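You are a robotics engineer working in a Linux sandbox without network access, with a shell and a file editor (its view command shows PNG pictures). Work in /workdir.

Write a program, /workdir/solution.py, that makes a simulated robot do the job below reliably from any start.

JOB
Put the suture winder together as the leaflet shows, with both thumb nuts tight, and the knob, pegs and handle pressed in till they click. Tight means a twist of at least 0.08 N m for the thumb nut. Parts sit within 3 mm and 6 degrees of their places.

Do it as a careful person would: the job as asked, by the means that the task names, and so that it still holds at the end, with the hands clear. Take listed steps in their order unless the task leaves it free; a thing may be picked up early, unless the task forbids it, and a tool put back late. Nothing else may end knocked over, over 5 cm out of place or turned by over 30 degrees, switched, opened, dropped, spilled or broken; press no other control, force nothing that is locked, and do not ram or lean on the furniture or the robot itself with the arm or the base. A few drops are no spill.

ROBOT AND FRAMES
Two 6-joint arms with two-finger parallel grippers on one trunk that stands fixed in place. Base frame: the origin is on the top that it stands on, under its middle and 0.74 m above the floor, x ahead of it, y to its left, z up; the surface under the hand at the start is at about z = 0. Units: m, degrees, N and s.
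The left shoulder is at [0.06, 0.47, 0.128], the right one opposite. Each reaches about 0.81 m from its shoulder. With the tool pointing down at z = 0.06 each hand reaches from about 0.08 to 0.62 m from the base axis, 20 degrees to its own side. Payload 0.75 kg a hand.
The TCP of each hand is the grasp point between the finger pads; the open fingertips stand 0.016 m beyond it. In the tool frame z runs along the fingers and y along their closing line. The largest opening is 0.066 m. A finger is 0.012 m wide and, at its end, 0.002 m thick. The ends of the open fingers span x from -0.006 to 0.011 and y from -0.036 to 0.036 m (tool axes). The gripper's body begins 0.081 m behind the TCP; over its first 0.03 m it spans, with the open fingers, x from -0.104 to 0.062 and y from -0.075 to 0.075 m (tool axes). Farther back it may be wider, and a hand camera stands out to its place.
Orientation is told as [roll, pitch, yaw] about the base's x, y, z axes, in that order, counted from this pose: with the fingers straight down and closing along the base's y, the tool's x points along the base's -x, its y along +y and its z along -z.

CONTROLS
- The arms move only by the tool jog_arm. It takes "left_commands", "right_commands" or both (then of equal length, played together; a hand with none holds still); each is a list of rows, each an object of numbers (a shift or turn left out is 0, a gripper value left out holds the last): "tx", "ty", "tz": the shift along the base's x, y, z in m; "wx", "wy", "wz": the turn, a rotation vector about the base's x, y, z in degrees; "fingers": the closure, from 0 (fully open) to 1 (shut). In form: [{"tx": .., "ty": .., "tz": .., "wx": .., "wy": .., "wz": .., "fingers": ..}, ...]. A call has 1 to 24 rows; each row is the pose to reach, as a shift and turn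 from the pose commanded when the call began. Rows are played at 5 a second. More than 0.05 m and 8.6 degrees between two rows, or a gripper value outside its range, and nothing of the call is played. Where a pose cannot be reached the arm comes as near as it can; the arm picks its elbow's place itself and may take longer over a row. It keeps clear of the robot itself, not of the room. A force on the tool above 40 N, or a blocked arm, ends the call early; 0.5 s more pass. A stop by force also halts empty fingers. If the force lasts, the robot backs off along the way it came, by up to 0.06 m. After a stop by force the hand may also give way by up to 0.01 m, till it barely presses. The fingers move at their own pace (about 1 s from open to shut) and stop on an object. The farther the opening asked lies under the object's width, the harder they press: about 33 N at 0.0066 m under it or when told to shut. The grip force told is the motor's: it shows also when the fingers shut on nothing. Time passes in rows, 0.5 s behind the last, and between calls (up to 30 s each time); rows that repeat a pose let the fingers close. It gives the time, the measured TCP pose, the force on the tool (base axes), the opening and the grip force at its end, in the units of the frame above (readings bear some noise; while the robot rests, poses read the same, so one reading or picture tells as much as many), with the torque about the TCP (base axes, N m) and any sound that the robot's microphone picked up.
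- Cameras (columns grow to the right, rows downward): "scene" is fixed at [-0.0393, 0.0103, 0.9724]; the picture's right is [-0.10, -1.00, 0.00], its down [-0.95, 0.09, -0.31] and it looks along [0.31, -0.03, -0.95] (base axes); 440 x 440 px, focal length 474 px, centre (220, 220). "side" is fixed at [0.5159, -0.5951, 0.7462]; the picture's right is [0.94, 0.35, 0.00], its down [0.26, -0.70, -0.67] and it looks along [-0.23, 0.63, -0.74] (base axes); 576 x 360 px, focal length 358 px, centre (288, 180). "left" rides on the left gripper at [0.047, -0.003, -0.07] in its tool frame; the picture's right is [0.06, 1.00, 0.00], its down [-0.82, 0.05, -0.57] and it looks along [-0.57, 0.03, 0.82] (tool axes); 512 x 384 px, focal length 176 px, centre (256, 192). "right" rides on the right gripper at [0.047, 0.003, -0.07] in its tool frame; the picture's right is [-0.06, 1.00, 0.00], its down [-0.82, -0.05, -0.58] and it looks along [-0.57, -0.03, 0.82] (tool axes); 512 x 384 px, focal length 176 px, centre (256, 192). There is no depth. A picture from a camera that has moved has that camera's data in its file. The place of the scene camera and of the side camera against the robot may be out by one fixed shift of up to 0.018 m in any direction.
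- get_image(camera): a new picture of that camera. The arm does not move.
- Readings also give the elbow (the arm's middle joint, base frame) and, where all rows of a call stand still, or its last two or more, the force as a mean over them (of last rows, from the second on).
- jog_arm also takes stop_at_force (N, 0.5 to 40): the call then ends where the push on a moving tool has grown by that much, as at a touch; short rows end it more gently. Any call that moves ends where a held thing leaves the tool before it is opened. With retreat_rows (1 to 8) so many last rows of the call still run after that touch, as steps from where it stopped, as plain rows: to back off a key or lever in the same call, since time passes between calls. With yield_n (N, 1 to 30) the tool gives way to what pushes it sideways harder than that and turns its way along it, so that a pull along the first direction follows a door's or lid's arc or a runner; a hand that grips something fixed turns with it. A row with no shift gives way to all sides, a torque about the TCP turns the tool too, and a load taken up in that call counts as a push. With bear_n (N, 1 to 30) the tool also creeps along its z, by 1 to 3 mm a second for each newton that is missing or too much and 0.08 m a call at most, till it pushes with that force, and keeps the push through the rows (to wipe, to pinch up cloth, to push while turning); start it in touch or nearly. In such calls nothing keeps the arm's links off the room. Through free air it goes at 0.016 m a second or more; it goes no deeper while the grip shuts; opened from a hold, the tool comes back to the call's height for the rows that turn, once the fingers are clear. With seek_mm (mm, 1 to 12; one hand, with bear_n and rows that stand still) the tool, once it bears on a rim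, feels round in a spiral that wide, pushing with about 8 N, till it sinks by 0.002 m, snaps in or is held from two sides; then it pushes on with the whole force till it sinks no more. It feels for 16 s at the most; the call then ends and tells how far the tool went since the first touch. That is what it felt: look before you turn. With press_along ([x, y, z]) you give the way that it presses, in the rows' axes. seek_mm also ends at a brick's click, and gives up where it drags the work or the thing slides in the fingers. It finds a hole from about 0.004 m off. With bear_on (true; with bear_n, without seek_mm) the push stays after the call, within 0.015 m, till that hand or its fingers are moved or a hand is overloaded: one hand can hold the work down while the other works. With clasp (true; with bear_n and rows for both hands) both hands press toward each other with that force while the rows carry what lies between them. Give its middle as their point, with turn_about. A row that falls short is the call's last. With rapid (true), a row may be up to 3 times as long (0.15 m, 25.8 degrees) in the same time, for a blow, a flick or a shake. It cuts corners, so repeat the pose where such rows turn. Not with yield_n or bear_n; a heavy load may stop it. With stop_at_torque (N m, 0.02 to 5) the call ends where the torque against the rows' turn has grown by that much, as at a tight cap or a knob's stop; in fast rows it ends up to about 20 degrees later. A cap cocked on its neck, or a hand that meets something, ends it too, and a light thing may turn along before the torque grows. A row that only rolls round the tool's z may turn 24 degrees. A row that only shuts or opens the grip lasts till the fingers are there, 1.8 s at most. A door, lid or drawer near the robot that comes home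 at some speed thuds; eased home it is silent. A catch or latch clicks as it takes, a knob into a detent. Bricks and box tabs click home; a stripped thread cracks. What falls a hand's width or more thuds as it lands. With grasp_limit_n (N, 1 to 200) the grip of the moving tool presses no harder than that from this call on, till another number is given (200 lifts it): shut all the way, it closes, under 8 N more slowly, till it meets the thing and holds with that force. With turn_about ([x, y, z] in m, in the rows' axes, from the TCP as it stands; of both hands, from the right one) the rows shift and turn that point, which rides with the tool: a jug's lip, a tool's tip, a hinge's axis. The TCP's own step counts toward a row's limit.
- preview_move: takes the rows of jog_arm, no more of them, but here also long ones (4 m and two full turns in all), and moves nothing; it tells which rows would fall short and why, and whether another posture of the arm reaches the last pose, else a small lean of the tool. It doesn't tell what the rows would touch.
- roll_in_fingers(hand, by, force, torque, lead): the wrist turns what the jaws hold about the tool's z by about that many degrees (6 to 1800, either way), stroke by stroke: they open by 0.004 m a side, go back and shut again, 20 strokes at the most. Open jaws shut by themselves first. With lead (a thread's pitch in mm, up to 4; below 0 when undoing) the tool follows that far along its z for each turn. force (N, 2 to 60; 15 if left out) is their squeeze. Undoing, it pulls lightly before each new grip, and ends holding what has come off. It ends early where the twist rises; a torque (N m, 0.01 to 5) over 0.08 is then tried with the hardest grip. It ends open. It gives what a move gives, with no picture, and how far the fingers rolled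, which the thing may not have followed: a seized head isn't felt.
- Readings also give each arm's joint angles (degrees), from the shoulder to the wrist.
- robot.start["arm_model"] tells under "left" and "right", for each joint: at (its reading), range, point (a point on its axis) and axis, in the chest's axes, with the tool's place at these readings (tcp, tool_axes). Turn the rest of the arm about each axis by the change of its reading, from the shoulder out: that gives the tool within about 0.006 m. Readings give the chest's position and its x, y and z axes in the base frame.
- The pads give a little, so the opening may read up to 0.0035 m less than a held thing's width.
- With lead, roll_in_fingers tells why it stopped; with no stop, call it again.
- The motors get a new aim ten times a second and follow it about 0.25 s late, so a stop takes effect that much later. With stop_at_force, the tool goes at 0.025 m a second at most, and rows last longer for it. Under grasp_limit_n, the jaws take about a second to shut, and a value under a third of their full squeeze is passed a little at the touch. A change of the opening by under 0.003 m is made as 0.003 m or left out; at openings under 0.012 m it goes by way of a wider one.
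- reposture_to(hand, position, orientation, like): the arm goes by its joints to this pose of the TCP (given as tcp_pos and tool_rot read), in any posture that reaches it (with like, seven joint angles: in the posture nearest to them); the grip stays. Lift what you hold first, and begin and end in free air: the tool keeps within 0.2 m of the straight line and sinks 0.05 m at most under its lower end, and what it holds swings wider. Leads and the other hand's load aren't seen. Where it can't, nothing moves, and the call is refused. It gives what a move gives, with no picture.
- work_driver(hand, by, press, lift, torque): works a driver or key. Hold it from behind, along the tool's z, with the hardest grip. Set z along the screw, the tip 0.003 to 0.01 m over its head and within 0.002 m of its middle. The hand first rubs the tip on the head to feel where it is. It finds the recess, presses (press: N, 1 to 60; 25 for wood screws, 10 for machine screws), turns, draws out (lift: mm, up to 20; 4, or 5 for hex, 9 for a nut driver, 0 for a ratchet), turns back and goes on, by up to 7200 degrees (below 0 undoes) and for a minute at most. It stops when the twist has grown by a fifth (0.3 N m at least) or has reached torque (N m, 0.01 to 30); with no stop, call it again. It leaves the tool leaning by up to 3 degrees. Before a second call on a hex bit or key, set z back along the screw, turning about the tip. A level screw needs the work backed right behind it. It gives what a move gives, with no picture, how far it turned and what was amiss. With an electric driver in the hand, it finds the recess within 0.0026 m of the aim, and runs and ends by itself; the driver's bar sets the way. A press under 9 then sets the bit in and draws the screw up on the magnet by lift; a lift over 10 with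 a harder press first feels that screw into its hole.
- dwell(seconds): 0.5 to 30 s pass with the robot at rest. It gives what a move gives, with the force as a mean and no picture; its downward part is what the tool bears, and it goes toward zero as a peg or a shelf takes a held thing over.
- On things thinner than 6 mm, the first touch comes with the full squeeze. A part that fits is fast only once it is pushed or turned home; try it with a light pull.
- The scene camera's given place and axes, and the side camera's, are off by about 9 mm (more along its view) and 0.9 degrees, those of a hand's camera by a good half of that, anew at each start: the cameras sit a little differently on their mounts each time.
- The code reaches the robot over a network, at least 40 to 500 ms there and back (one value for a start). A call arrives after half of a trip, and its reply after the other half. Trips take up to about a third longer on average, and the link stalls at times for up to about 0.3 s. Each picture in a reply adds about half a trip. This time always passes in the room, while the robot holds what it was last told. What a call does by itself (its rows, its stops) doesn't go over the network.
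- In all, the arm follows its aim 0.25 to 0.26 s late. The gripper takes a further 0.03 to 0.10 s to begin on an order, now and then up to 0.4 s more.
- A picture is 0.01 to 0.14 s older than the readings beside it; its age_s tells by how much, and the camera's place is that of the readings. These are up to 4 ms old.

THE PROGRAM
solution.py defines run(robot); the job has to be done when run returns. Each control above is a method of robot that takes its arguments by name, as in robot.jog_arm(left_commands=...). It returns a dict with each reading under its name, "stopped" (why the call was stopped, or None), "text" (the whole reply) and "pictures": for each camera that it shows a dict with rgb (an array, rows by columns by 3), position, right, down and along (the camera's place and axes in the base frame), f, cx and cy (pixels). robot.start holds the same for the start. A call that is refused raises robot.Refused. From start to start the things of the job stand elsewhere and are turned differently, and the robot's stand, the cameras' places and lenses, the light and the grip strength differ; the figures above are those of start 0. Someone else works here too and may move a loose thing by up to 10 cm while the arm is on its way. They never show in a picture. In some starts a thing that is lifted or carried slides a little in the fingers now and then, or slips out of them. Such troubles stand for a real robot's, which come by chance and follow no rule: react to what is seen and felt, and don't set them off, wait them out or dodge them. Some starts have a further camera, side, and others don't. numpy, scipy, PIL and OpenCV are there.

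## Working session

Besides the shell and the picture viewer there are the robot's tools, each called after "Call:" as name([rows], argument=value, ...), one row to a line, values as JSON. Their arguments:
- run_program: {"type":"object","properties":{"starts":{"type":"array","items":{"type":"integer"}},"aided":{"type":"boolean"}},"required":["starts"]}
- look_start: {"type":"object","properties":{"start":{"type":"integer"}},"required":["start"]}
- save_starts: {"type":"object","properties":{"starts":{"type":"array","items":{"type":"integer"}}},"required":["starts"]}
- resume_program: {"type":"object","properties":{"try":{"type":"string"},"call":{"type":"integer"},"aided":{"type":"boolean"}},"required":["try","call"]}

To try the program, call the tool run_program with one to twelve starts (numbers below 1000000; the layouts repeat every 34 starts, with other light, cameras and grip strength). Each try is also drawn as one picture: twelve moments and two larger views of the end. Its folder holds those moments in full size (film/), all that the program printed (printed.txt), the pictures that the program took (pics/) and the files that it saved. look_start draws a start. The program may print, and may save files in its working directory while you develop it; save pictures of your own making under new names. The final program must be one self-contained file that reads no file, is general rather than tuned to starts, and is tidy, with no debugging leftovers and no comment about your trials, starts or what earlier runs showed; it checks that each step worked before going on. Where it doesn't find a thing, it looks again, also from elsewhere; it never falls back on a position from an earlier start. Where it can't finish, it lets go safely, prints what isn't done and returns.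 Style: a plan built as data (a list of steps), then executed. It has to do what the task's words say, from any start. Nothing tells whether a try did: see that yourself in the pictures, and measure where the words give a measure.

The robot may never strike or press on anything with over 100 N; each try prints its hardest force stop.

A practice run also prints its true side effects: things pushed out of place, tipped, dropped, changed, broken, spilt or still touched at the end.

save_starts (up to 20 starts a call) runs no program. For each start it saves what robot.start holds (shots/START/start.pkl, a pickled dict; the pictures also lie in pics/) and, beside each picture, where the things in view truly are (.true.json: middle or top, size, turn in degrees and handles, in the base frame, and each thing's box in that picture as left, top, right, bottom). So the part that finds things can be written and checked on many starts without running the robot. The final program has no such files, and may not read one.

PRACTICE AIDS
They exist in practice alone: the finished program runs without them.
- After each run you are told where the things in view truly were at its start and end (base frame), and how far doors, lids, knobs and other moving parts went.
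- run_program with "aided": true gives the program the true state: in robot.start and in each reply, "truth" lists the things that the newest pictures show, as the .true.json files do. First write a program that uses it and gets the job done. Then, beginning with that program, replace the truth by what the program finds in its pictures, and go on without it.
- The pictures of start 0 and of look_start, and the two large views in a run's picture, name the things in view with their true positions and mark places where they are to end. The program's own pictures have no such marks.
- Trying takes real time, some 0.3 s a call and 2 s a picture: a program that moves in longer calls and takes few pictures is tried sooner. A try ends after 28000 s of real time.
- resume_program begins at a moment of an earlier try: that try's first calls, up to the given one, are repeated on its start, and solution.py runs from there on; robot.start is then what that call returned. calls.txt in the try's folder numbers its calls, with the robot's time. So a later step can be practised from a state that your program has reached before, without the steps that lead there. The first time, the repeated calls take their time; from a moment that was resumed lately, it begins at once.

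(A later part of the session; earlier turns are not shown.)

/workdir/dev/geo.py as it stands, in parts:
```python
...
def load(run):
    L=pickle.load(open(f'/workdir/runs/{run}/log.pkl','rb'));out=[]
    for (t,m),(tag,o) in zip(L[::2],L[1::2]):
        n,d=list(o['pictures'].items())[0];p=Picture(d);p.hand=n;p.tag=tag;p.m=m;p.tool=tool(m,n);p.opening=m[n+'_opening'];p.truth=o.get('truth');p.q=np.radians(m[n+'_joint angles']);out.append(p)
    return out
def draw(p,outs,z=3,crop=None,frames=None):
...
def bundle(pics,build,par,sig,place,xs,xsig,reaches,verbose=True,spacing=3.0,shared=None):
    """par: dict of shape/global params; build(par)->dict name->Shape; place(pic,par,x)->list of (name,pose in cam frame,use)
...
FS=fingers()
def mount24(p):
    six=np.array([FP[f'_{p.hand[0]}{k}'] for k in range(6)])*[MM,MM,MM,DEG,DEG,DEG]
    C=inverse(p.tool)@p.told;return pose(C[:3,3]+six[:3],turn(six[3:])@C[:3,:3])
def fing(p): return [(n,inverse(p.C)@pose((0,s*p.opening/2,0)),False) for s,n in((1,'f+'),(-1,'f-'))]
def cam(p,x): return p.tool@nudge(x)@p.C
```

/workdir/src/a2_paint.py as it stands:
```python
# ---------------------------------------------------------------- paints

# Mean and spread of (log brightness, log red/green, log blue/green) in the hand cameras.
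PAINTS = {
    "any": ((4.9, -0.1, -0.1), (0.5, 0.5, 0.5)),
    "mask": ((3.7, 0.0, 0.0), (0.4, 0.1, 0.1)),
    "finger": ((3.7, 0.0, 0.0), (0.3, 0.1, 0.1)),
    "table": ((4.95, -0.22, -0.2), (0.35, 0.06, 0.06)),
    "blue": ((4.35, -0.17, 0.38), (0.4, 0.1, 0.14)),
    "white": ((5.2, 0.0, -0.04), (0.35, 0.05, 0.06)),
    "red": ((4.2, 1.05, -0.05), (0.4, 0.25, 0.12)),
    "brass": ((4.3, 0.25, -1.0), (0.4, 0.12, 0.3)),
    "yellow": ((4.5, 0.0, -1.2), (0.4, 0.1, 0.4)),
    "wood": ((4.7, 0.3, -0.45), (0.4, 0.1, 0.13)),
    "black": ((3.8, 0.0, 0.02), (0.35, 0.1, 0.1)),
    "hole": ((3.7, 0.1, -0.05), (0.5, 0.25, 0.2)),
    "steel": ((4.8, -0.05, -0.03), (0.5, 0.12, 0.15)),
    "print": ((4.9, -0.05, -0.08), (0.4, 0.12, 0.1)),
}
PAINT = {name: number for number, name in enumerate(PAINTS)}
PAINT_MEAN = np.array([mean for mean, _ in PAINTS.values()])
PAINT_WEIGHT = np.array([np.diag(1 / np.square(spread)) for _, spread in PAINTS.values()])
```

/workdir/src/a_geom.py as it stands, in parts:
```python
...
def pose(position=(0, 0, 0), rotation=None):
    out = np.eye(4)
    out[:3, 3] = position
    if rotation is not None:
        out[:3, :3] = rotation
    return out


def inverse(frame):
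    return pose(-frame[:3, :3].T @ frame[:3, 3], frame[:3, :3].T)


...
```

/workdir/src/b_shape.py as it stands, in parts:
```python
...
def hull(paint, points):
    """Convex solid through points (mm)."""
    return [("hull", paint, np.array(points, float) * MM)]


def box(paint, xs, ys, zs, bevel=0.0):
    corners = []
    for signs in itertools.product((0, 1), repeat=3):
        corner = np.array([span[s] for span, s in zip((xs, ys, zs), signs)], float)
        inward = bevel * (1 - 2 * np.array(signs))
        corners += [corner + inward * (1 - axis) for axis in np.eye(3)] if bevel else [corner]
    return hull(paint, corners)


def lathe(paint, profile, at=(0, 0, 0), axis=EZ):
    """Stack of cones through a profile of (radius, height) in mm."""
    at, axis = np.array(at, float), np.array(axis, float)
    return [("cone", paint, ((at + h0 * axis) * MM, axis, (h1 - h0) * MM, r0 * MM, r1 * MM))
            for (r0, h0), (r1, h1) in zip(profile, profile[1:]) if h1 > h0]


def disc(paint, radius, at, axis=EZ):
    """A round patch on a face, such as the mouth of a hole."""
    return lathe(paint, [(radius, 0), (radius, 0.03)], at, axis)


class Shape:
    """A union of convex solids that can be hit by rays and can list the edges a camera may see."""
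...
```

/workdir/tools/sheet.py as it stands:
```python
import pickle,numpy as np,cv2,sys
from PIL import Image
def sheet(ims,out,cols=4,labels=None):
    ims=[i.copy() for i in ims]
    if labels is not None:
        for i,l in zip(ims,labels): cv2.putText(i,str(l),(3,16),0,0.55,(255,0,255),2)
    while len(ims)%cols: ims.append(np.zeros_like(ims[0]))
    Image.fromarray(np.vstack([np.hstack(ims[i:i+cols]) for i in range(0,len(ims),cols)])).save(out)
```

View /workdir/tmp/b.png

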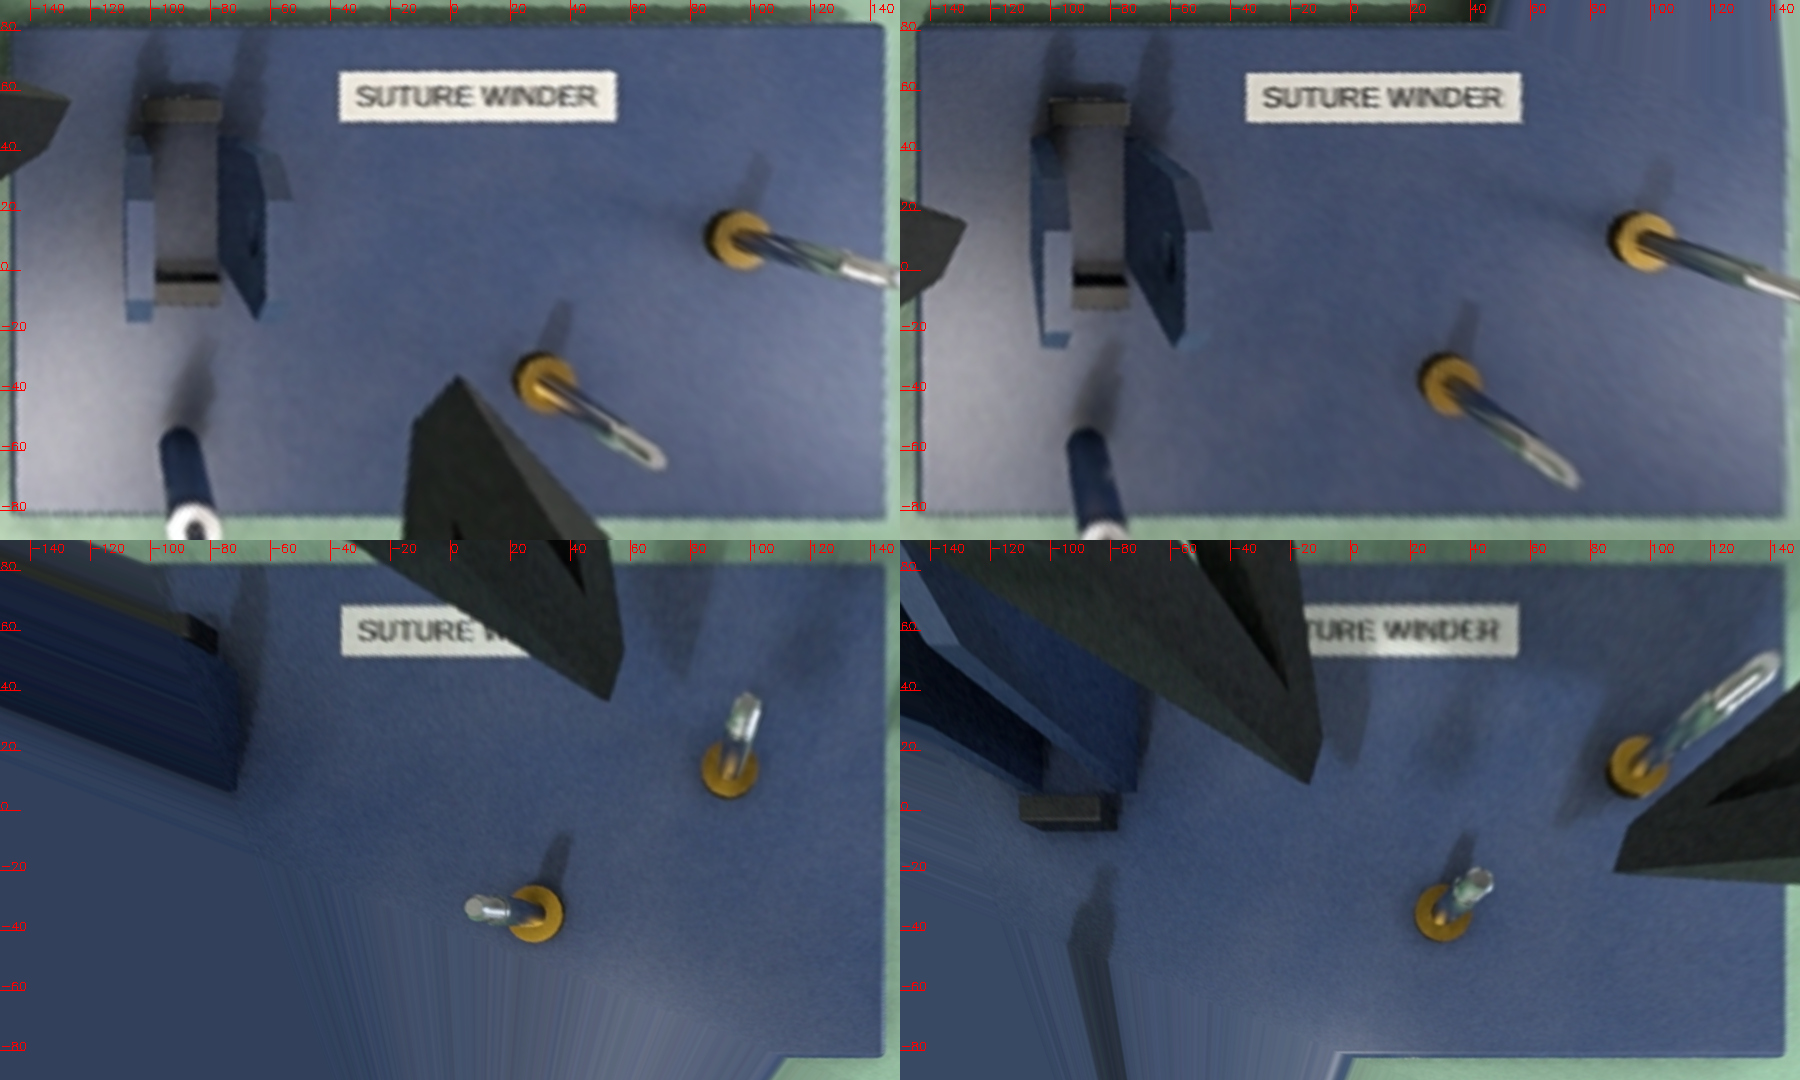

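```bash
cd /workdir; sed -i 's|    "white": ((5.2|    "navy": ((3.8, -0.25, 0.42), (0.35, 0.14, 0.16)),\n    "white": ((5.2|' src/a2_paint.py; cat > tmp/b2.py <<'E'
exec(open('dev/geo.py').read())
A=load('006_start24')
for p in A: p.C=mount24(p)
P=[p for p in A if p.tag=='base'];xs=pickle.load(open('tmp/bx.pkl','rb'))
xs[30]=xs[28].copy()*0
def build(c):
    h=c['h'];s=box('blue',(-145,145),(-82.5,82.5),(0,h),1.0)
    s+=box('white',(c['lx0'],c['lx1']),(c['ly0'],c['ly1']),(h,h+.2))
    for k in '12':
        at=(c['x'+k],c['y'+k],0)
        s+=lathe('brass',[(c['wr'],h),(c['wr'],c['wh'])],at)
        s+=lathe('steel',[(c['sr'],c['wh']),(c['sr'],c['sh'])],at)+lathe('steel',[(c['tr'],c['sh']),(c['tr'],c['th']-1),(c['tr']-1,c['th'])],at)
    at=(c['px'],c['py'],0)
    s+=lathe('navy',[(c['pr'],h),(c['pr'],c['ph'])],at)+disc('white',c['pr'],(c['px'],c['py'],c['ph']))+lathe('steel',[(c['qr'],c['ph']),(c['qr'],c['qh']-1),(c['qr']-1,c['qh'])],at)
    for sg in(-1,1):
        X=[c['cx']+sg*c['ci'],c['cx']+sg*c['co']]
        s+=hull('navy',[(x,c['cy']+t*y,z) for x in X for t in(-1,1) for y,z in((c['cw'],h),(c['cw'],c['cs']),(c['ct'],c['ch']))])
        for x,d in zip(X,(-sg,sg)): s+=disc('hole',c['hr'],(x,c['cy'],c['hz']),EX*d)
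        s+=box('black',(c['cx']-c['ci'],c['cx']+c['ci']),sorted((c['cy']+sg*c['ki'],c['cy']+sg*c['ko'])),(h,c['kh']))
    return {**FS,'base':Shape(s),'table':Shape(box('table',(-600,600),(-600,600),(-10,0)))}
W=pose((.322,.0305,0),rz(-95*DEG))
def place(p,c,x):
    T=inverse(cam(p,x))@W
    return [('base',T,True),('table',T,False)]+fing(p)
xsig=np.array([8*MM]*3+[3*DEG]*3)
par=dict(h=13,lx0=-36,lx1=56,ly0=50,ly1=66,x1=30,y1=-35,x2=94,y2=13,wr=9,wh=16,sr=4,sh=45,tr=3,th=58,px=-89,py=-58,pr=6,ph=55,qr=3,qh=79,cx=-89,cy=27,ci=12,co=18,cw=22,cs=66,ct=12,ch=80,hr=4.5,hz=60,ki=25,ko=33,kh=24)
if __name__=='__main__':
    par=bundle(P,build,par,{'*':3},place,xs,xsig,[8,6,4,3,2,2])
    pickle.dump((par,xs),open('tmp/b2.pkl','wb'))
    sheet([draw(P[i],P[i].outs,3,(100,0,420,220)) for i in(0,5,8,9,22,23)],'tmp/a.png',2)
E
time python3 tmp/b2.py
```

```text
reach 8 n 16497 found 0.91 in 0.68 med 0.266
reach 6 n 16395 found 0.92 in 0.78 med 0.18
reach 4 n 16568 found 0.89 in 0.79 med 0.159
reach 3 n 16637 found 0.88 in 0.78 med 0.15
reach 2 n 16660 found 0.87 in 0.78 med 0.143
reach 2 n 16665 found 0.87 in 0.79 med 0.14
h=13.24±0.70, lx0=-35.33±0.05, lx1=55.81±0.05, ly0=50.33±0.03, ly1=66.74±0.03, x1=30.49±0.05, y1=-35.25±0.03, x2=93.46±0.05, y2=11.92±0.04, wr=9.02±0.01, wh=17.38±0.70, sr=3.94±0.01, sh=44.69±0.70, tr=3.02±0.01, th=57.10±0.70, px=-88.57±0.05, py=-58.53±0.04, pr=6.95±0.02, ph=51.44±0.70, qr=2.87±0.02, qh=77.86±0.70, cx=-88.61±0.05, cy=25.24±0.03, ci=12.53±0.02, co=18.68±0.02, cw=20.10±0.03, cs=69.40±0.70, ct=11.22±0.09, ch=79.48±0.70, hr=4.43±0.07, hz=66.36±0.70, ki=25.67±0.04, ko=32.96±0.03, kh=22.40±0.70
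real	0m13.216s
user	0m16.342s
sys	0m0.540s
```

View /workdir/tmp/a.png

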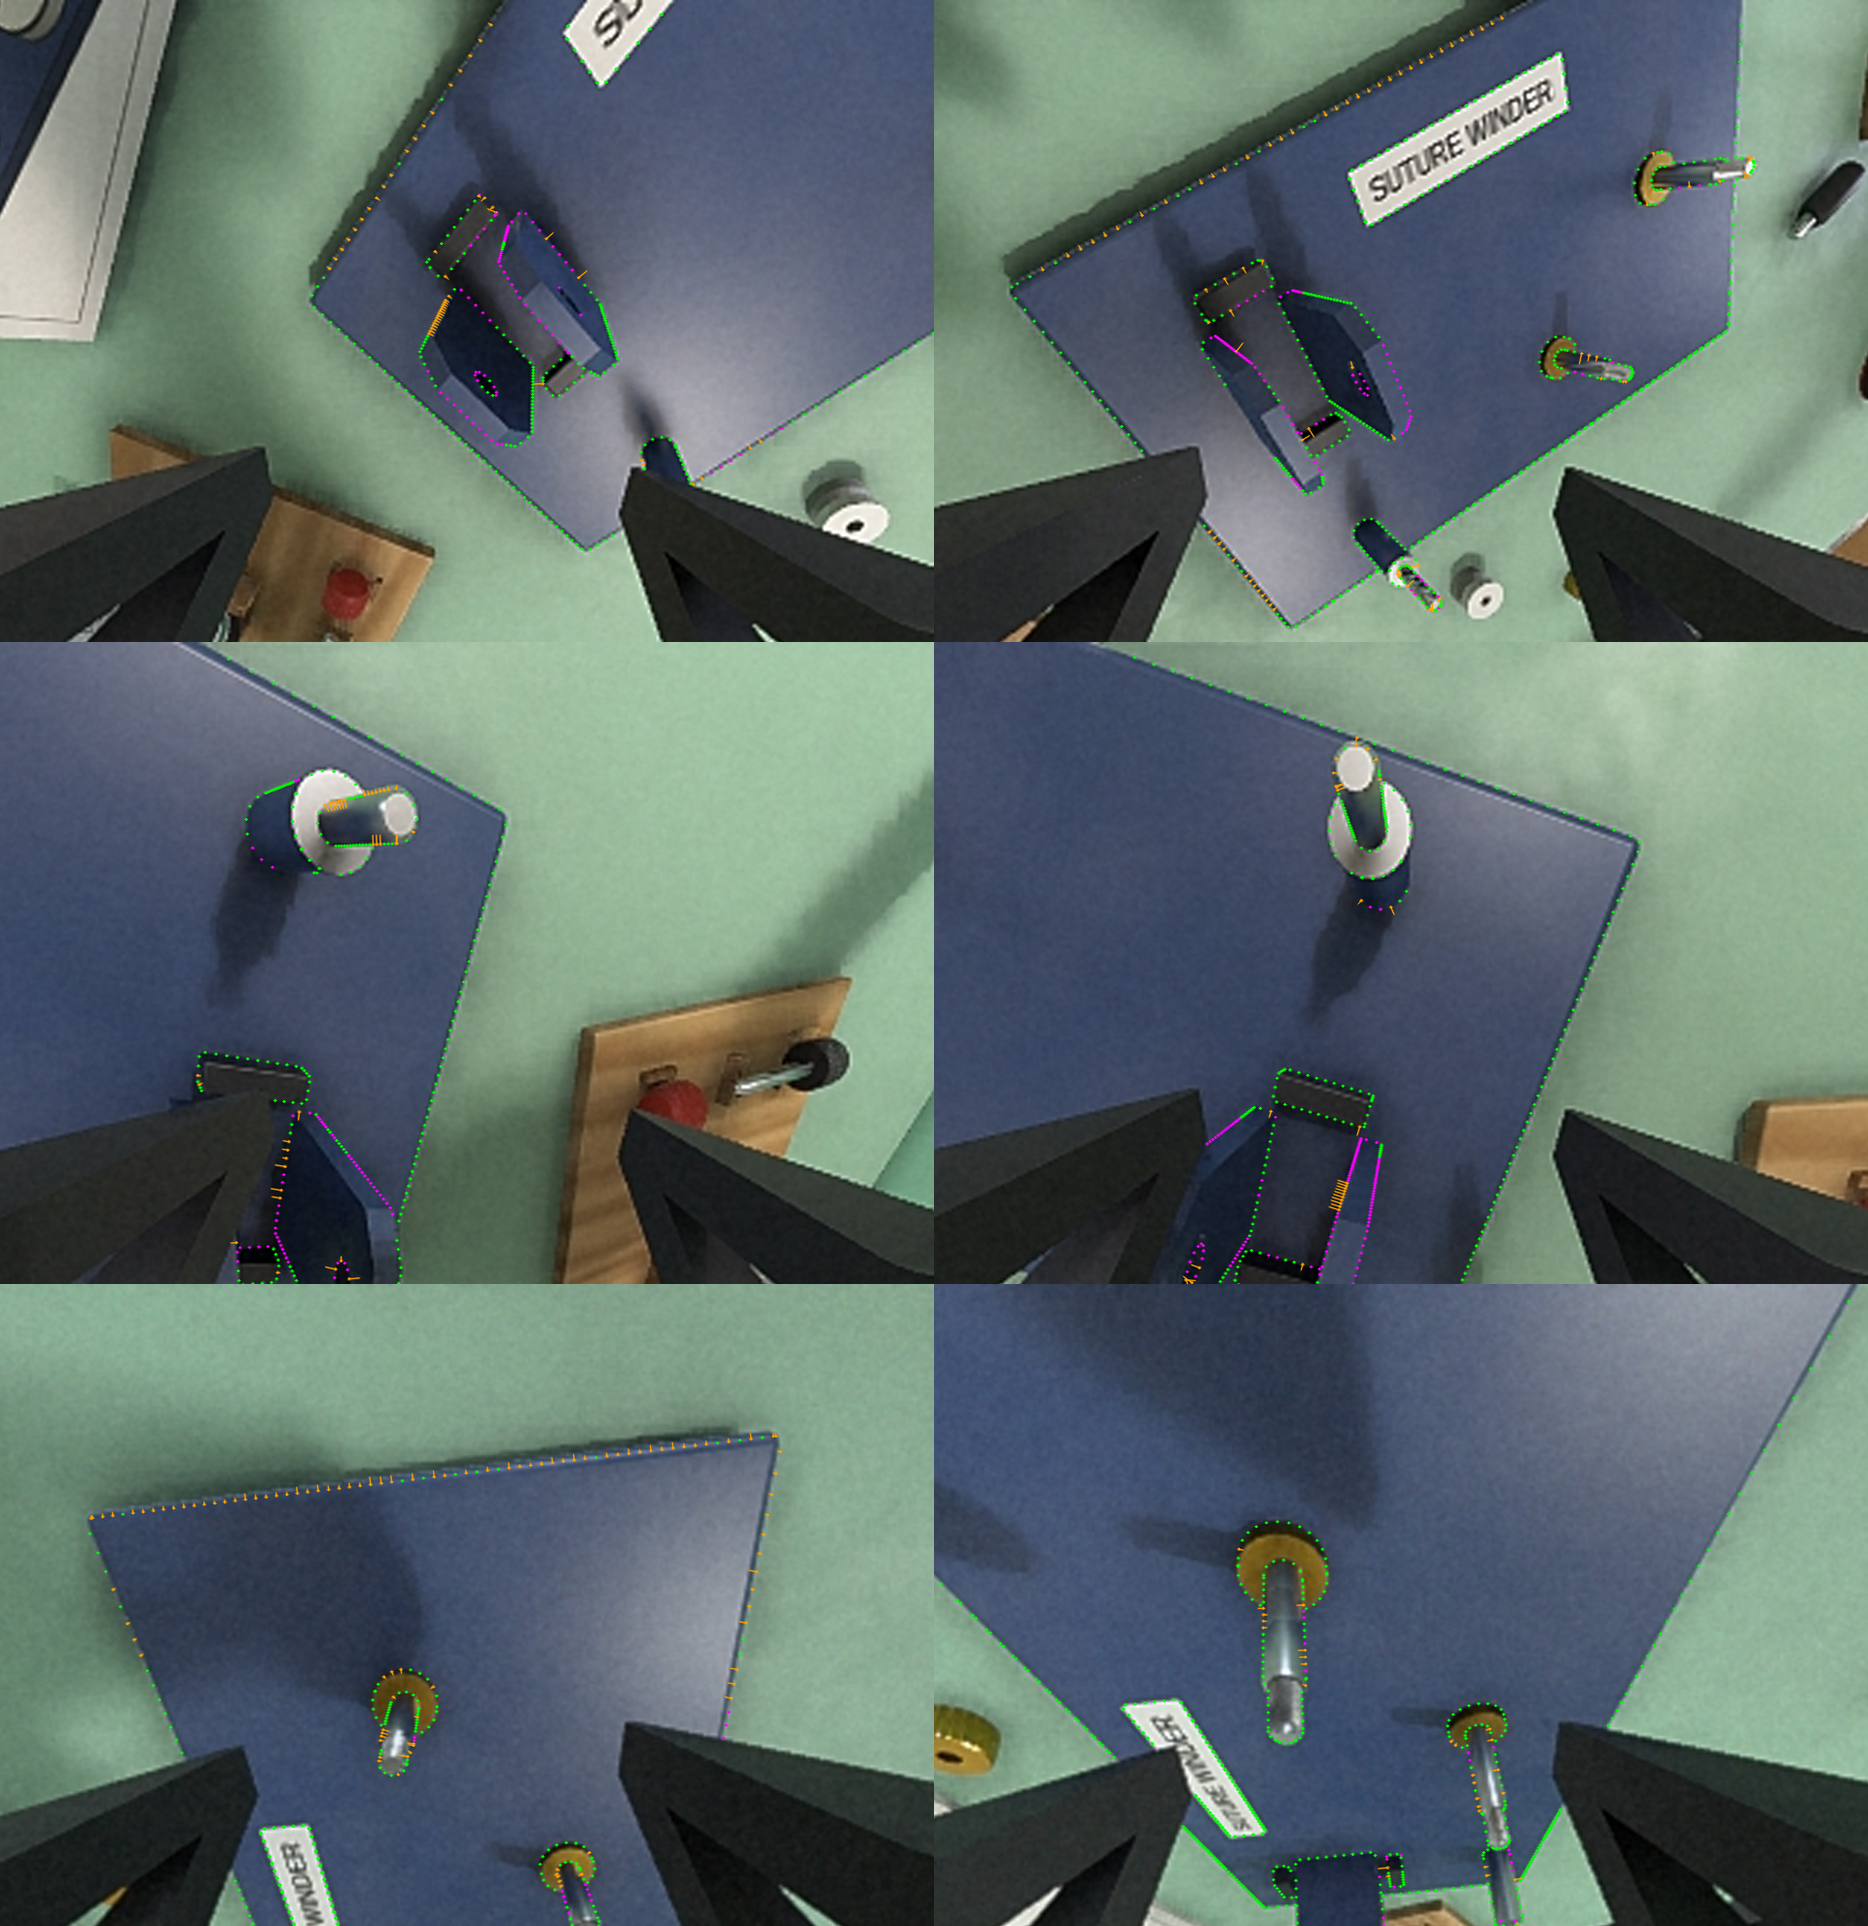

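```bash
cd /workdir; python3 - <<'E'
import re
s=open('src/b_shape.py').read()
a=s.index('def box(');b=s.index('def lathe(')
s=s[:a]+'''def box(paint, xs, ys, zs, rounding=0.0):
    corners = []
    for signs in itertools.product((0, 1), repeat=3):
        corner = np.array([span[s] for span, s in zip((xs, ys, zs), signs)], float)
        inward = rounding * (1 - 2 * np.array(signs))
        ways = np.vstack([np.eye(3), (1 - np.eye(3)) / np.sqrt(2)])
        corners += list(corner + inward * (1 - ways)) if rounding else [corner]
    return hull(paint, corners)


'''+s[b:]
open('src/b_shape.py','w').write(s)
s=open('tmp/b2.py').read()
s=s.replace("(-145,145),(-82.5,82.5),(0,h),1.0","(-c['L'],c['L']),(-c['W'],c['W']),(c['z0'],h),c['rad']").replace("par=dict(h=13","par=dict(L=145,W=82.5,z0=0,rad=2,h=13").replace("{'*':3},place,xs,xsig,[8,6,4,3,2,2])","{'*':3,'L':0,'z0':0},place,xs,xsig,[8,6,4,3,2,2,2])")
open('tmp/b2.py','w').write(s)
E
time python3 tmp/b2.py
```

```text
reach 8 n 16408 found 0.91 in 0.69 med 0.243
reach 6 n 15965 found 0.91 in 0.78 med 0.154
reach 4 n 16206 found 0.89 in 0.79 med 0.136
reach 3 n 16258 found 0.88 in 0.79 med 0.129
reach 2 n 16274 found 0.87 in 0.8 med 0.123
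reach 2 n 16300 found 0.87 in 0.81 med 0.12
reach 2 n 16332 found 0.88 in 0.81 med 0.121
W=82.54±0.03, rad=2.96±0.06, h=15.55±0.69, lx0=-35.06±0.05, lx1=55.49±0.05, ly0=49.91±0.03, ly1=66.21±0.03, x1=30.29±0.04, y1=-35.12±0.03, x2=92.85±0.04, y2=11.75±0.04, wr=8.98±0.01, wh=19.54±0.69, sr=3.93±0.01, sh=46.97±0.70, tr=3.00±0.01, th=59.09±0.69, px=-88.01±0.05, py=-58.26±0.04, pr=6.93±0.02, ph=53.37±0.69, qr=2.86±0.02, qh=79.60±0.69, cx=-88.03±0.04, cy=24.96±0.03, ci=12.45±0.02, co=18.58±0.02, cw=19.98±0.03, cs=71.32±0.70, ct=11.14±0.09, ch=81.27±0.70, hr=4.41±0.07, hz=68.25±0.70, ki=25.48±0.04, ko=32.78±0.03, kh=24.55±0.69
real	0m16.603s
user	0m26.627s
sys	0m0.759s
```

```bash
cd /workdir; cat > tmp/p1.py <<'E'
exec(open('dev/geo.py').read())
A=load('006_start24')
for p in A: p.C=mount24(p)
TAB=Shape(box('table',(-600,600),(-600,600),(-10,0)))
def run(tags,build,par,sig,objs,name,show,reaches=[25,20,12,8,4,3,2,2],skip=(),xsig=np.array([3*MM]*3+[1*DEG]*3)):
    P=[p for i,p in enumerate(A) if p.tag in tags and i not in skip]
    def place(p,c,x):
        # kinematic error: forearm roll + wrist pitch offsets as found on the base
        T=inverse(cam(p,x+guess(p)))
        return [(n,T@W,True) for n,W in objs(c)]+[('table',T,False)]+fing(p)
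    xs=[np.zeros(6) for p in P];B=lambda c:{**FS,'table':TAB,**build(c)}
    bundle(P,B,par,{k:v for k,v in sig.items() if k[0]=='_'},place,xs,xsig*3,reaches[:4],False)
    par=bundle(P,B,par,sig,place,xs,xsig,reaches[3:])
    return [draw(P[i],P[i].outs,3,(156,20,356,220)) for i in show]
def guess(p):
    v=np.array([np.cos(p.q[6]),np.sin(p.q[6])])
    if p.hand=='left': return np.array([0,0,0,1.5*DEG,0,0])*0
    return np.zeros(6)
ims=[]
def wheel(col,holes):
    def build(c):
        s=lathe(col,[(c['R']-c['b'],0),(c['R'],c['b']),(c['R'],c['h']-c['b']),(c['R']-c['b'],c['h']),(c['r'],c['h']),(c['r'],c['H']-c['b2']),(c['r']-c['b2'],c['H'])])+disc('hole',c['bore'],(0,0,c['H']))
        for k in holes: s+=disc('hole',c['hr'],(k*c['hd'],0,c['h']))
        return {'w':Shape(s)}
    return build
ob=lambda c:[('w',pose((c['_x']*MM,c['_y']*MM,0),rz(c['_a']*DEG)))]
ims+=run(['winding wheel'],wheel('white',(-1,1)),dict(_x=430,_y=-292,_a=-98,R=41,b=1,h=12,r=12,H=28,b2=1,bore=4.2,hr=4,hd=29),{'*':2,'R':0,'H':.3,'_x':5,'_y':5,'_a':5},ob,'ww',(0,1,3,4))
ims+=run(['crank wheel'],wheel('red',(1,)),dict(_x=90,_y=-287,_a=-100,R=36,b=1,h=12,r=12,H=28,b2=1,bore=4.2,hr=4,hd=25),{'*':2,'R':0,'H':.3,'_x':5,'_y':5,'_a':5},ob,'cw',(0,1,3,4))
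def cyl(col):
    return lambda c:{'w':Shape(lathe(col,[(c['R']-c['b'],0),(c['R'],c['b']),(c['R'],c['H']-c['b']),(c['R']-c['b'],c['H'])])+disc('hole',c['bore'],(0,0,c['H'])))}
ims+=run(['guide roller'],cyl('white'),dict(_x=187,_y=91,_a=0,R=12,b=.5,H=20,bore=3.3),{'*':2,'R':0,'H':.3,'_x':5,'_y':5,'_a':0},ob,'r',(0,4))
ims+=run(['thumb nut'],cyl('brass'),dict(_x=447,_y=-19,_a=0,R=11,b=.8,H=12,bore=3.3),{'*':2,'R':0,'H':.3,'_x':5,'_y':5,'_a':0},ob,'n',(0,1))
sheet(ims,'tmp/b.png',4)
E
time python3 tmp/p1.py
```

```text
Traceback (most recent call last):
  File "/workdir/tmp/p1.py", line 27, in <module>
    ims+=run(['winding wheel'],wheel('white',(-1,1)),dict(_x=430,_y=-292,_a=-98,R=41,b=1,h=12,r=12,H=28,b2=1,bore=4.2,hr=4,hd=29),{'*':2,'R':0,'H':.3,'_x':5,'_y':5,'_a':5},ob,'ww',(0,1,3,4))
         ~~~^^^^^^^^^^^^^^^^^^^^^^^^^^^^^^^^^^^^^^^^^^^^^^^^^^^^^^^^^^^^^^^^^^^^^^^^^^^^^^^^^^^^^^^^^^^^^^^^^^^^^^^^^^^^^^^^^^^^^^^^^^^^^^^^^^^^^^^^^^^^^^^^^^^^^^^^^^^^^^^^^^^^^^^^^^^^^^^^^^
  File "/workdir/tmp/p1.py", line 13, in run
    par=bundle(P,B,par,sig,place,xs,xsig,reaches[3:])
  File "<string>", line 47, in bundle
  File "<string>", line 44, in f
  File "<string>", line 125, in points
IndexError: index 17 is out of bounds for axis 0 with size 15

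real	0m1.221s
user	0m0.967s
sys	0m0.345s
```

View /workdir/tmp/b.png

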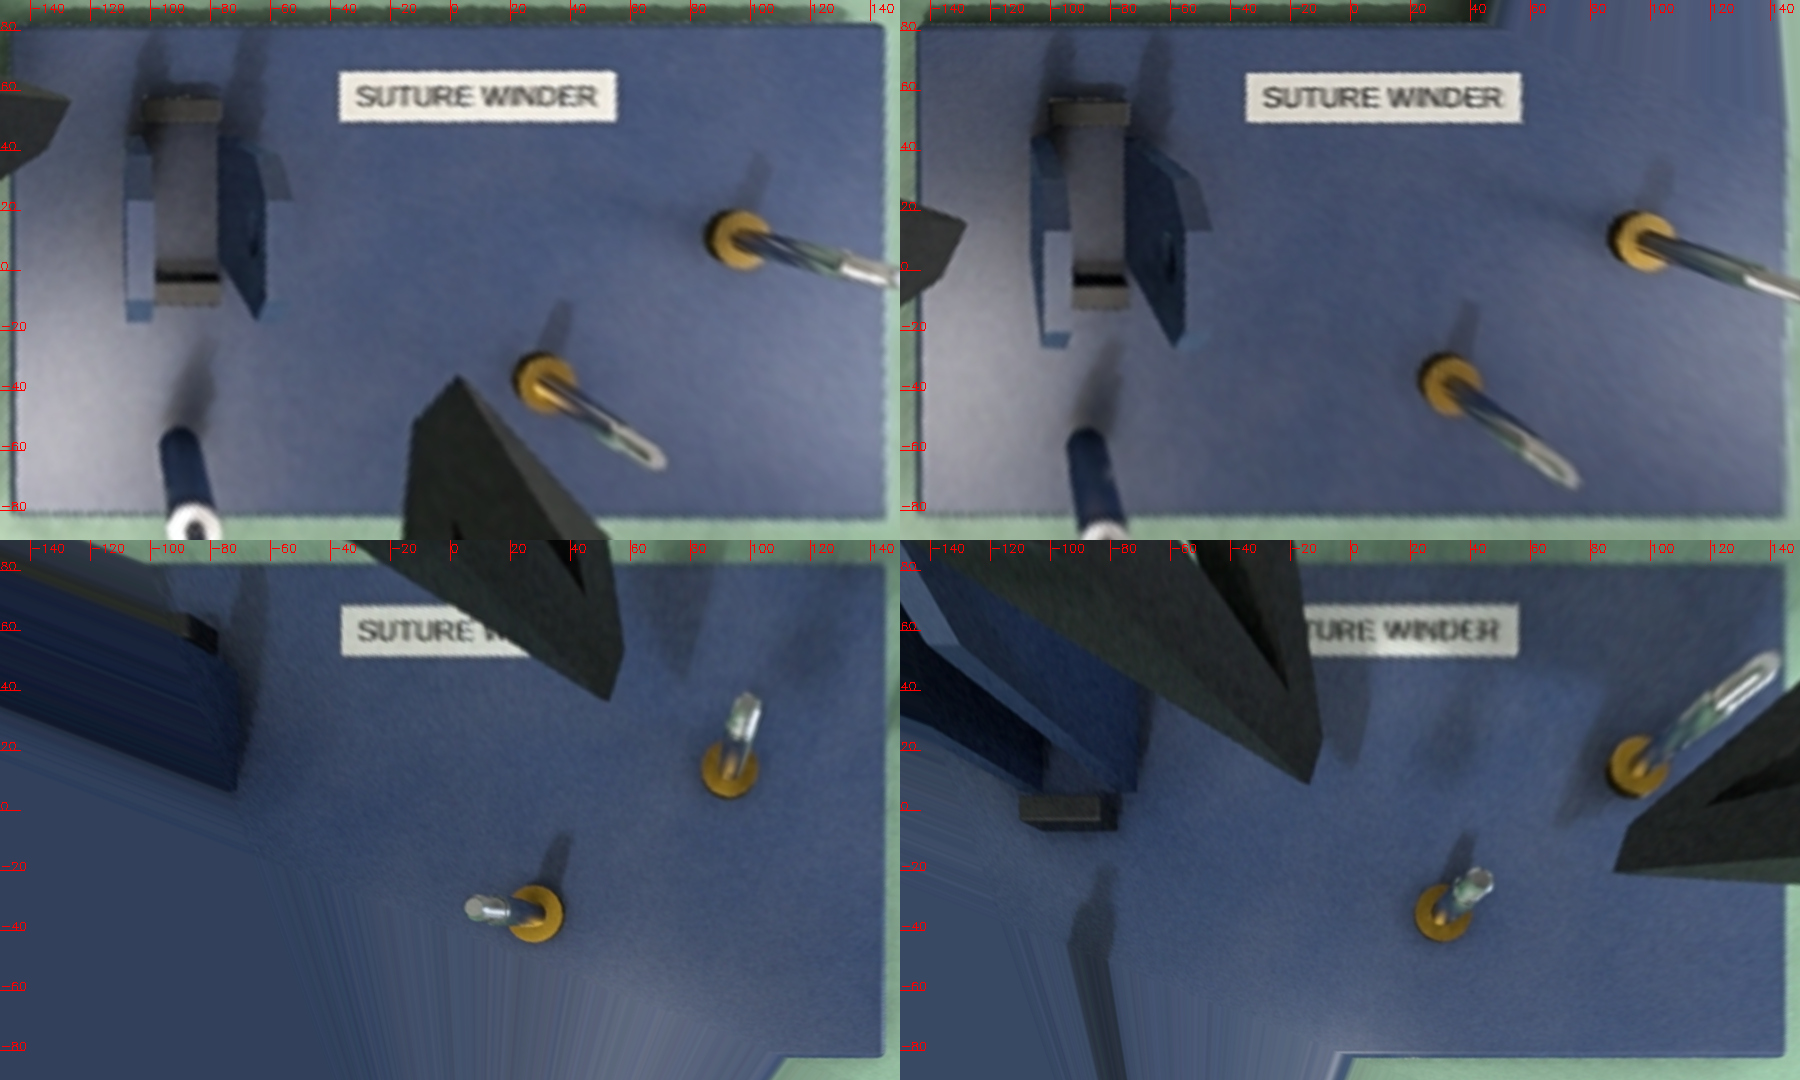

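```bash
cd /workdir; ls -la . src dev tools tmp runs; wc -l src/* dev/*
```

```text
.:
total 48
drwxr-xr-x 10 agent agent 4096 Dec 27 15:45 .
drwxr-xr-x 22 root  root  4096 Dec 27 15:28 ..
drwxr-xr-x  2 agent agent 4096 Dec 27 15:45 dev
drwxr-xr-x  2 agent agent 4096 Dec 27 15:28 pics
drwxr-xr-x  8 agent agent 4096 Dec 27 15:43 runs
drwxr-xr-x 36 agent agent 4096 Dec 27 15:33 shots
-rw-r--r--  1 agent agent 3461 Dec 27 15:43 solution.py
drwxr-xr-x  2 agent agent 4096 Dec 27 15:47 src
drwxr-xr-x  3 agent agent 4096 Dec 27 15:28 start0
drwxr-xr-x  2 agent agent 4096 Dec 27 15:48 tmp
drwxr-xr-x  2 agent agent 4096 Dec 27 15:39 tools

dev:
total 20
drwxr-xr-x  2 agent agent 4096 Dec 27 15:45 .
drwxr-xr-x 10 agent agent 4096 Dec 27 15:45 ..
-rw-r--r--  1 agent agent 2457 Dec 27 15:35 base0.py
-rw-r--r--  1 agent agent 5558 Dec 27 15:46 geo.py

runs:
total 32
drwxr-xr-x  8 agent agent 4096 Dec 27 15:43 .
drwxr-xr-x 10 agent agent 4096 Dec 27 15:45 ..
drwxr-xr-x  3 agent agent 4096 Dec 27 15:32 002_start1
drwxr-xr-x  4 agent agent 4096 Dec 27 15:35 004_start0
drwxr-xr-x  4 agent agent 4096 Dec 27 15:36 005_start0
drwxr-xr-x  4 agent agent 4096 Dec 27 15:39 006_start24
drwxr-xr-x  4 agent agent 4096 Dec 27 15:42 007_start24
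drwxr-xr-x  4 agent agent 4096 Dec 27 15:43 008_start24

src:
total 32
drwxr-xr-x  2 agent agent 4096 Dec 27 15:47 .
drwxr-xr-x 10 agent agent 4096 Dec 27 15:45 ..
-rw-r--r--  1 agent agent 1174 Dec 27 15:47 a2_paint.py
-rw-r--r--  1 agent agent 2157 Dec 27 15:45 a_geom.py
-rw-r--r--  1 agent agent 7166 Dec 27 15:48 b_shape.py
-rw-r--r--  1 agent agent 6132 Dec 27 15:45 c_vision.py

tmp:
total 14368
drwxr-xr-x  2 agent agent    4096 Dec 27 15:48 .
drwxr-xr-x 10 agent agent    4096 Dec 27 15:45 ..
-rw-r--r--  1 agent agent 3269732 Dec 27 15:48 a.png
-rw-r--r--  1 agent agent 1364927 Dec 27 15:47 b.png
-rw-r--r--  1 agent agent    1293 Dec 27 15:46 b1.py
-rw-r--r--  1 agent agent    3783 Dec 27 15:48 b2.pkl
-rw-r--r--  1 agent agent    1960 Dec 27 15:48 b2.py
-rw-r--r--  1 agent agent    2852 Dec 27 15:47 bx.pkl
-rw-r--r--  1 agent agent     582 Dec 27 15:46 fing.pkl
-rw-r--r--  1 agent agent    2058 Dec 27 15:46 fing.py
-rw-r--r--  1 agent agent     616 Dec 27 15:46 fing2.pkl
-rw-r--r--  1 agent agent 3494688 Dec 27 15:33 m0.png
-rw-r--r--  1 agent agent 3581285 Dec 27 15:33 m1.png
-rw-r--r--  1 agent agent 2943142 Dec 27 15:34 m2.png
-rw-r--r--  1 agent agent    2262 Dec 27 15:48 p1.py
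-rw-r--r--  1 agent agent     769 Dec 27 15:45 t.py

tools:
total 20
drwxr-xr-x  2 agent agent 4096 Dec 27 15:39 .
drwxr-xr-x 10 agent agent 4096 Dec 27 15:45 ..
-rw-r--r--  1 agent agent  595 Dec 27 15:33 mont.py
-rw-r--r--  1 agent agent  400 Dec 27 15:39 sheet.py
-rw-r--r--  1 agent agent  241 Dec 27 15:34 tr.py
   25 src/a2_paint.py
   94 src/a_geom.py
  133 src/b_shape.py
  118 src/c_vision.py
   49 dev/base0.py
   87 dev/geo.py
  506 total
```

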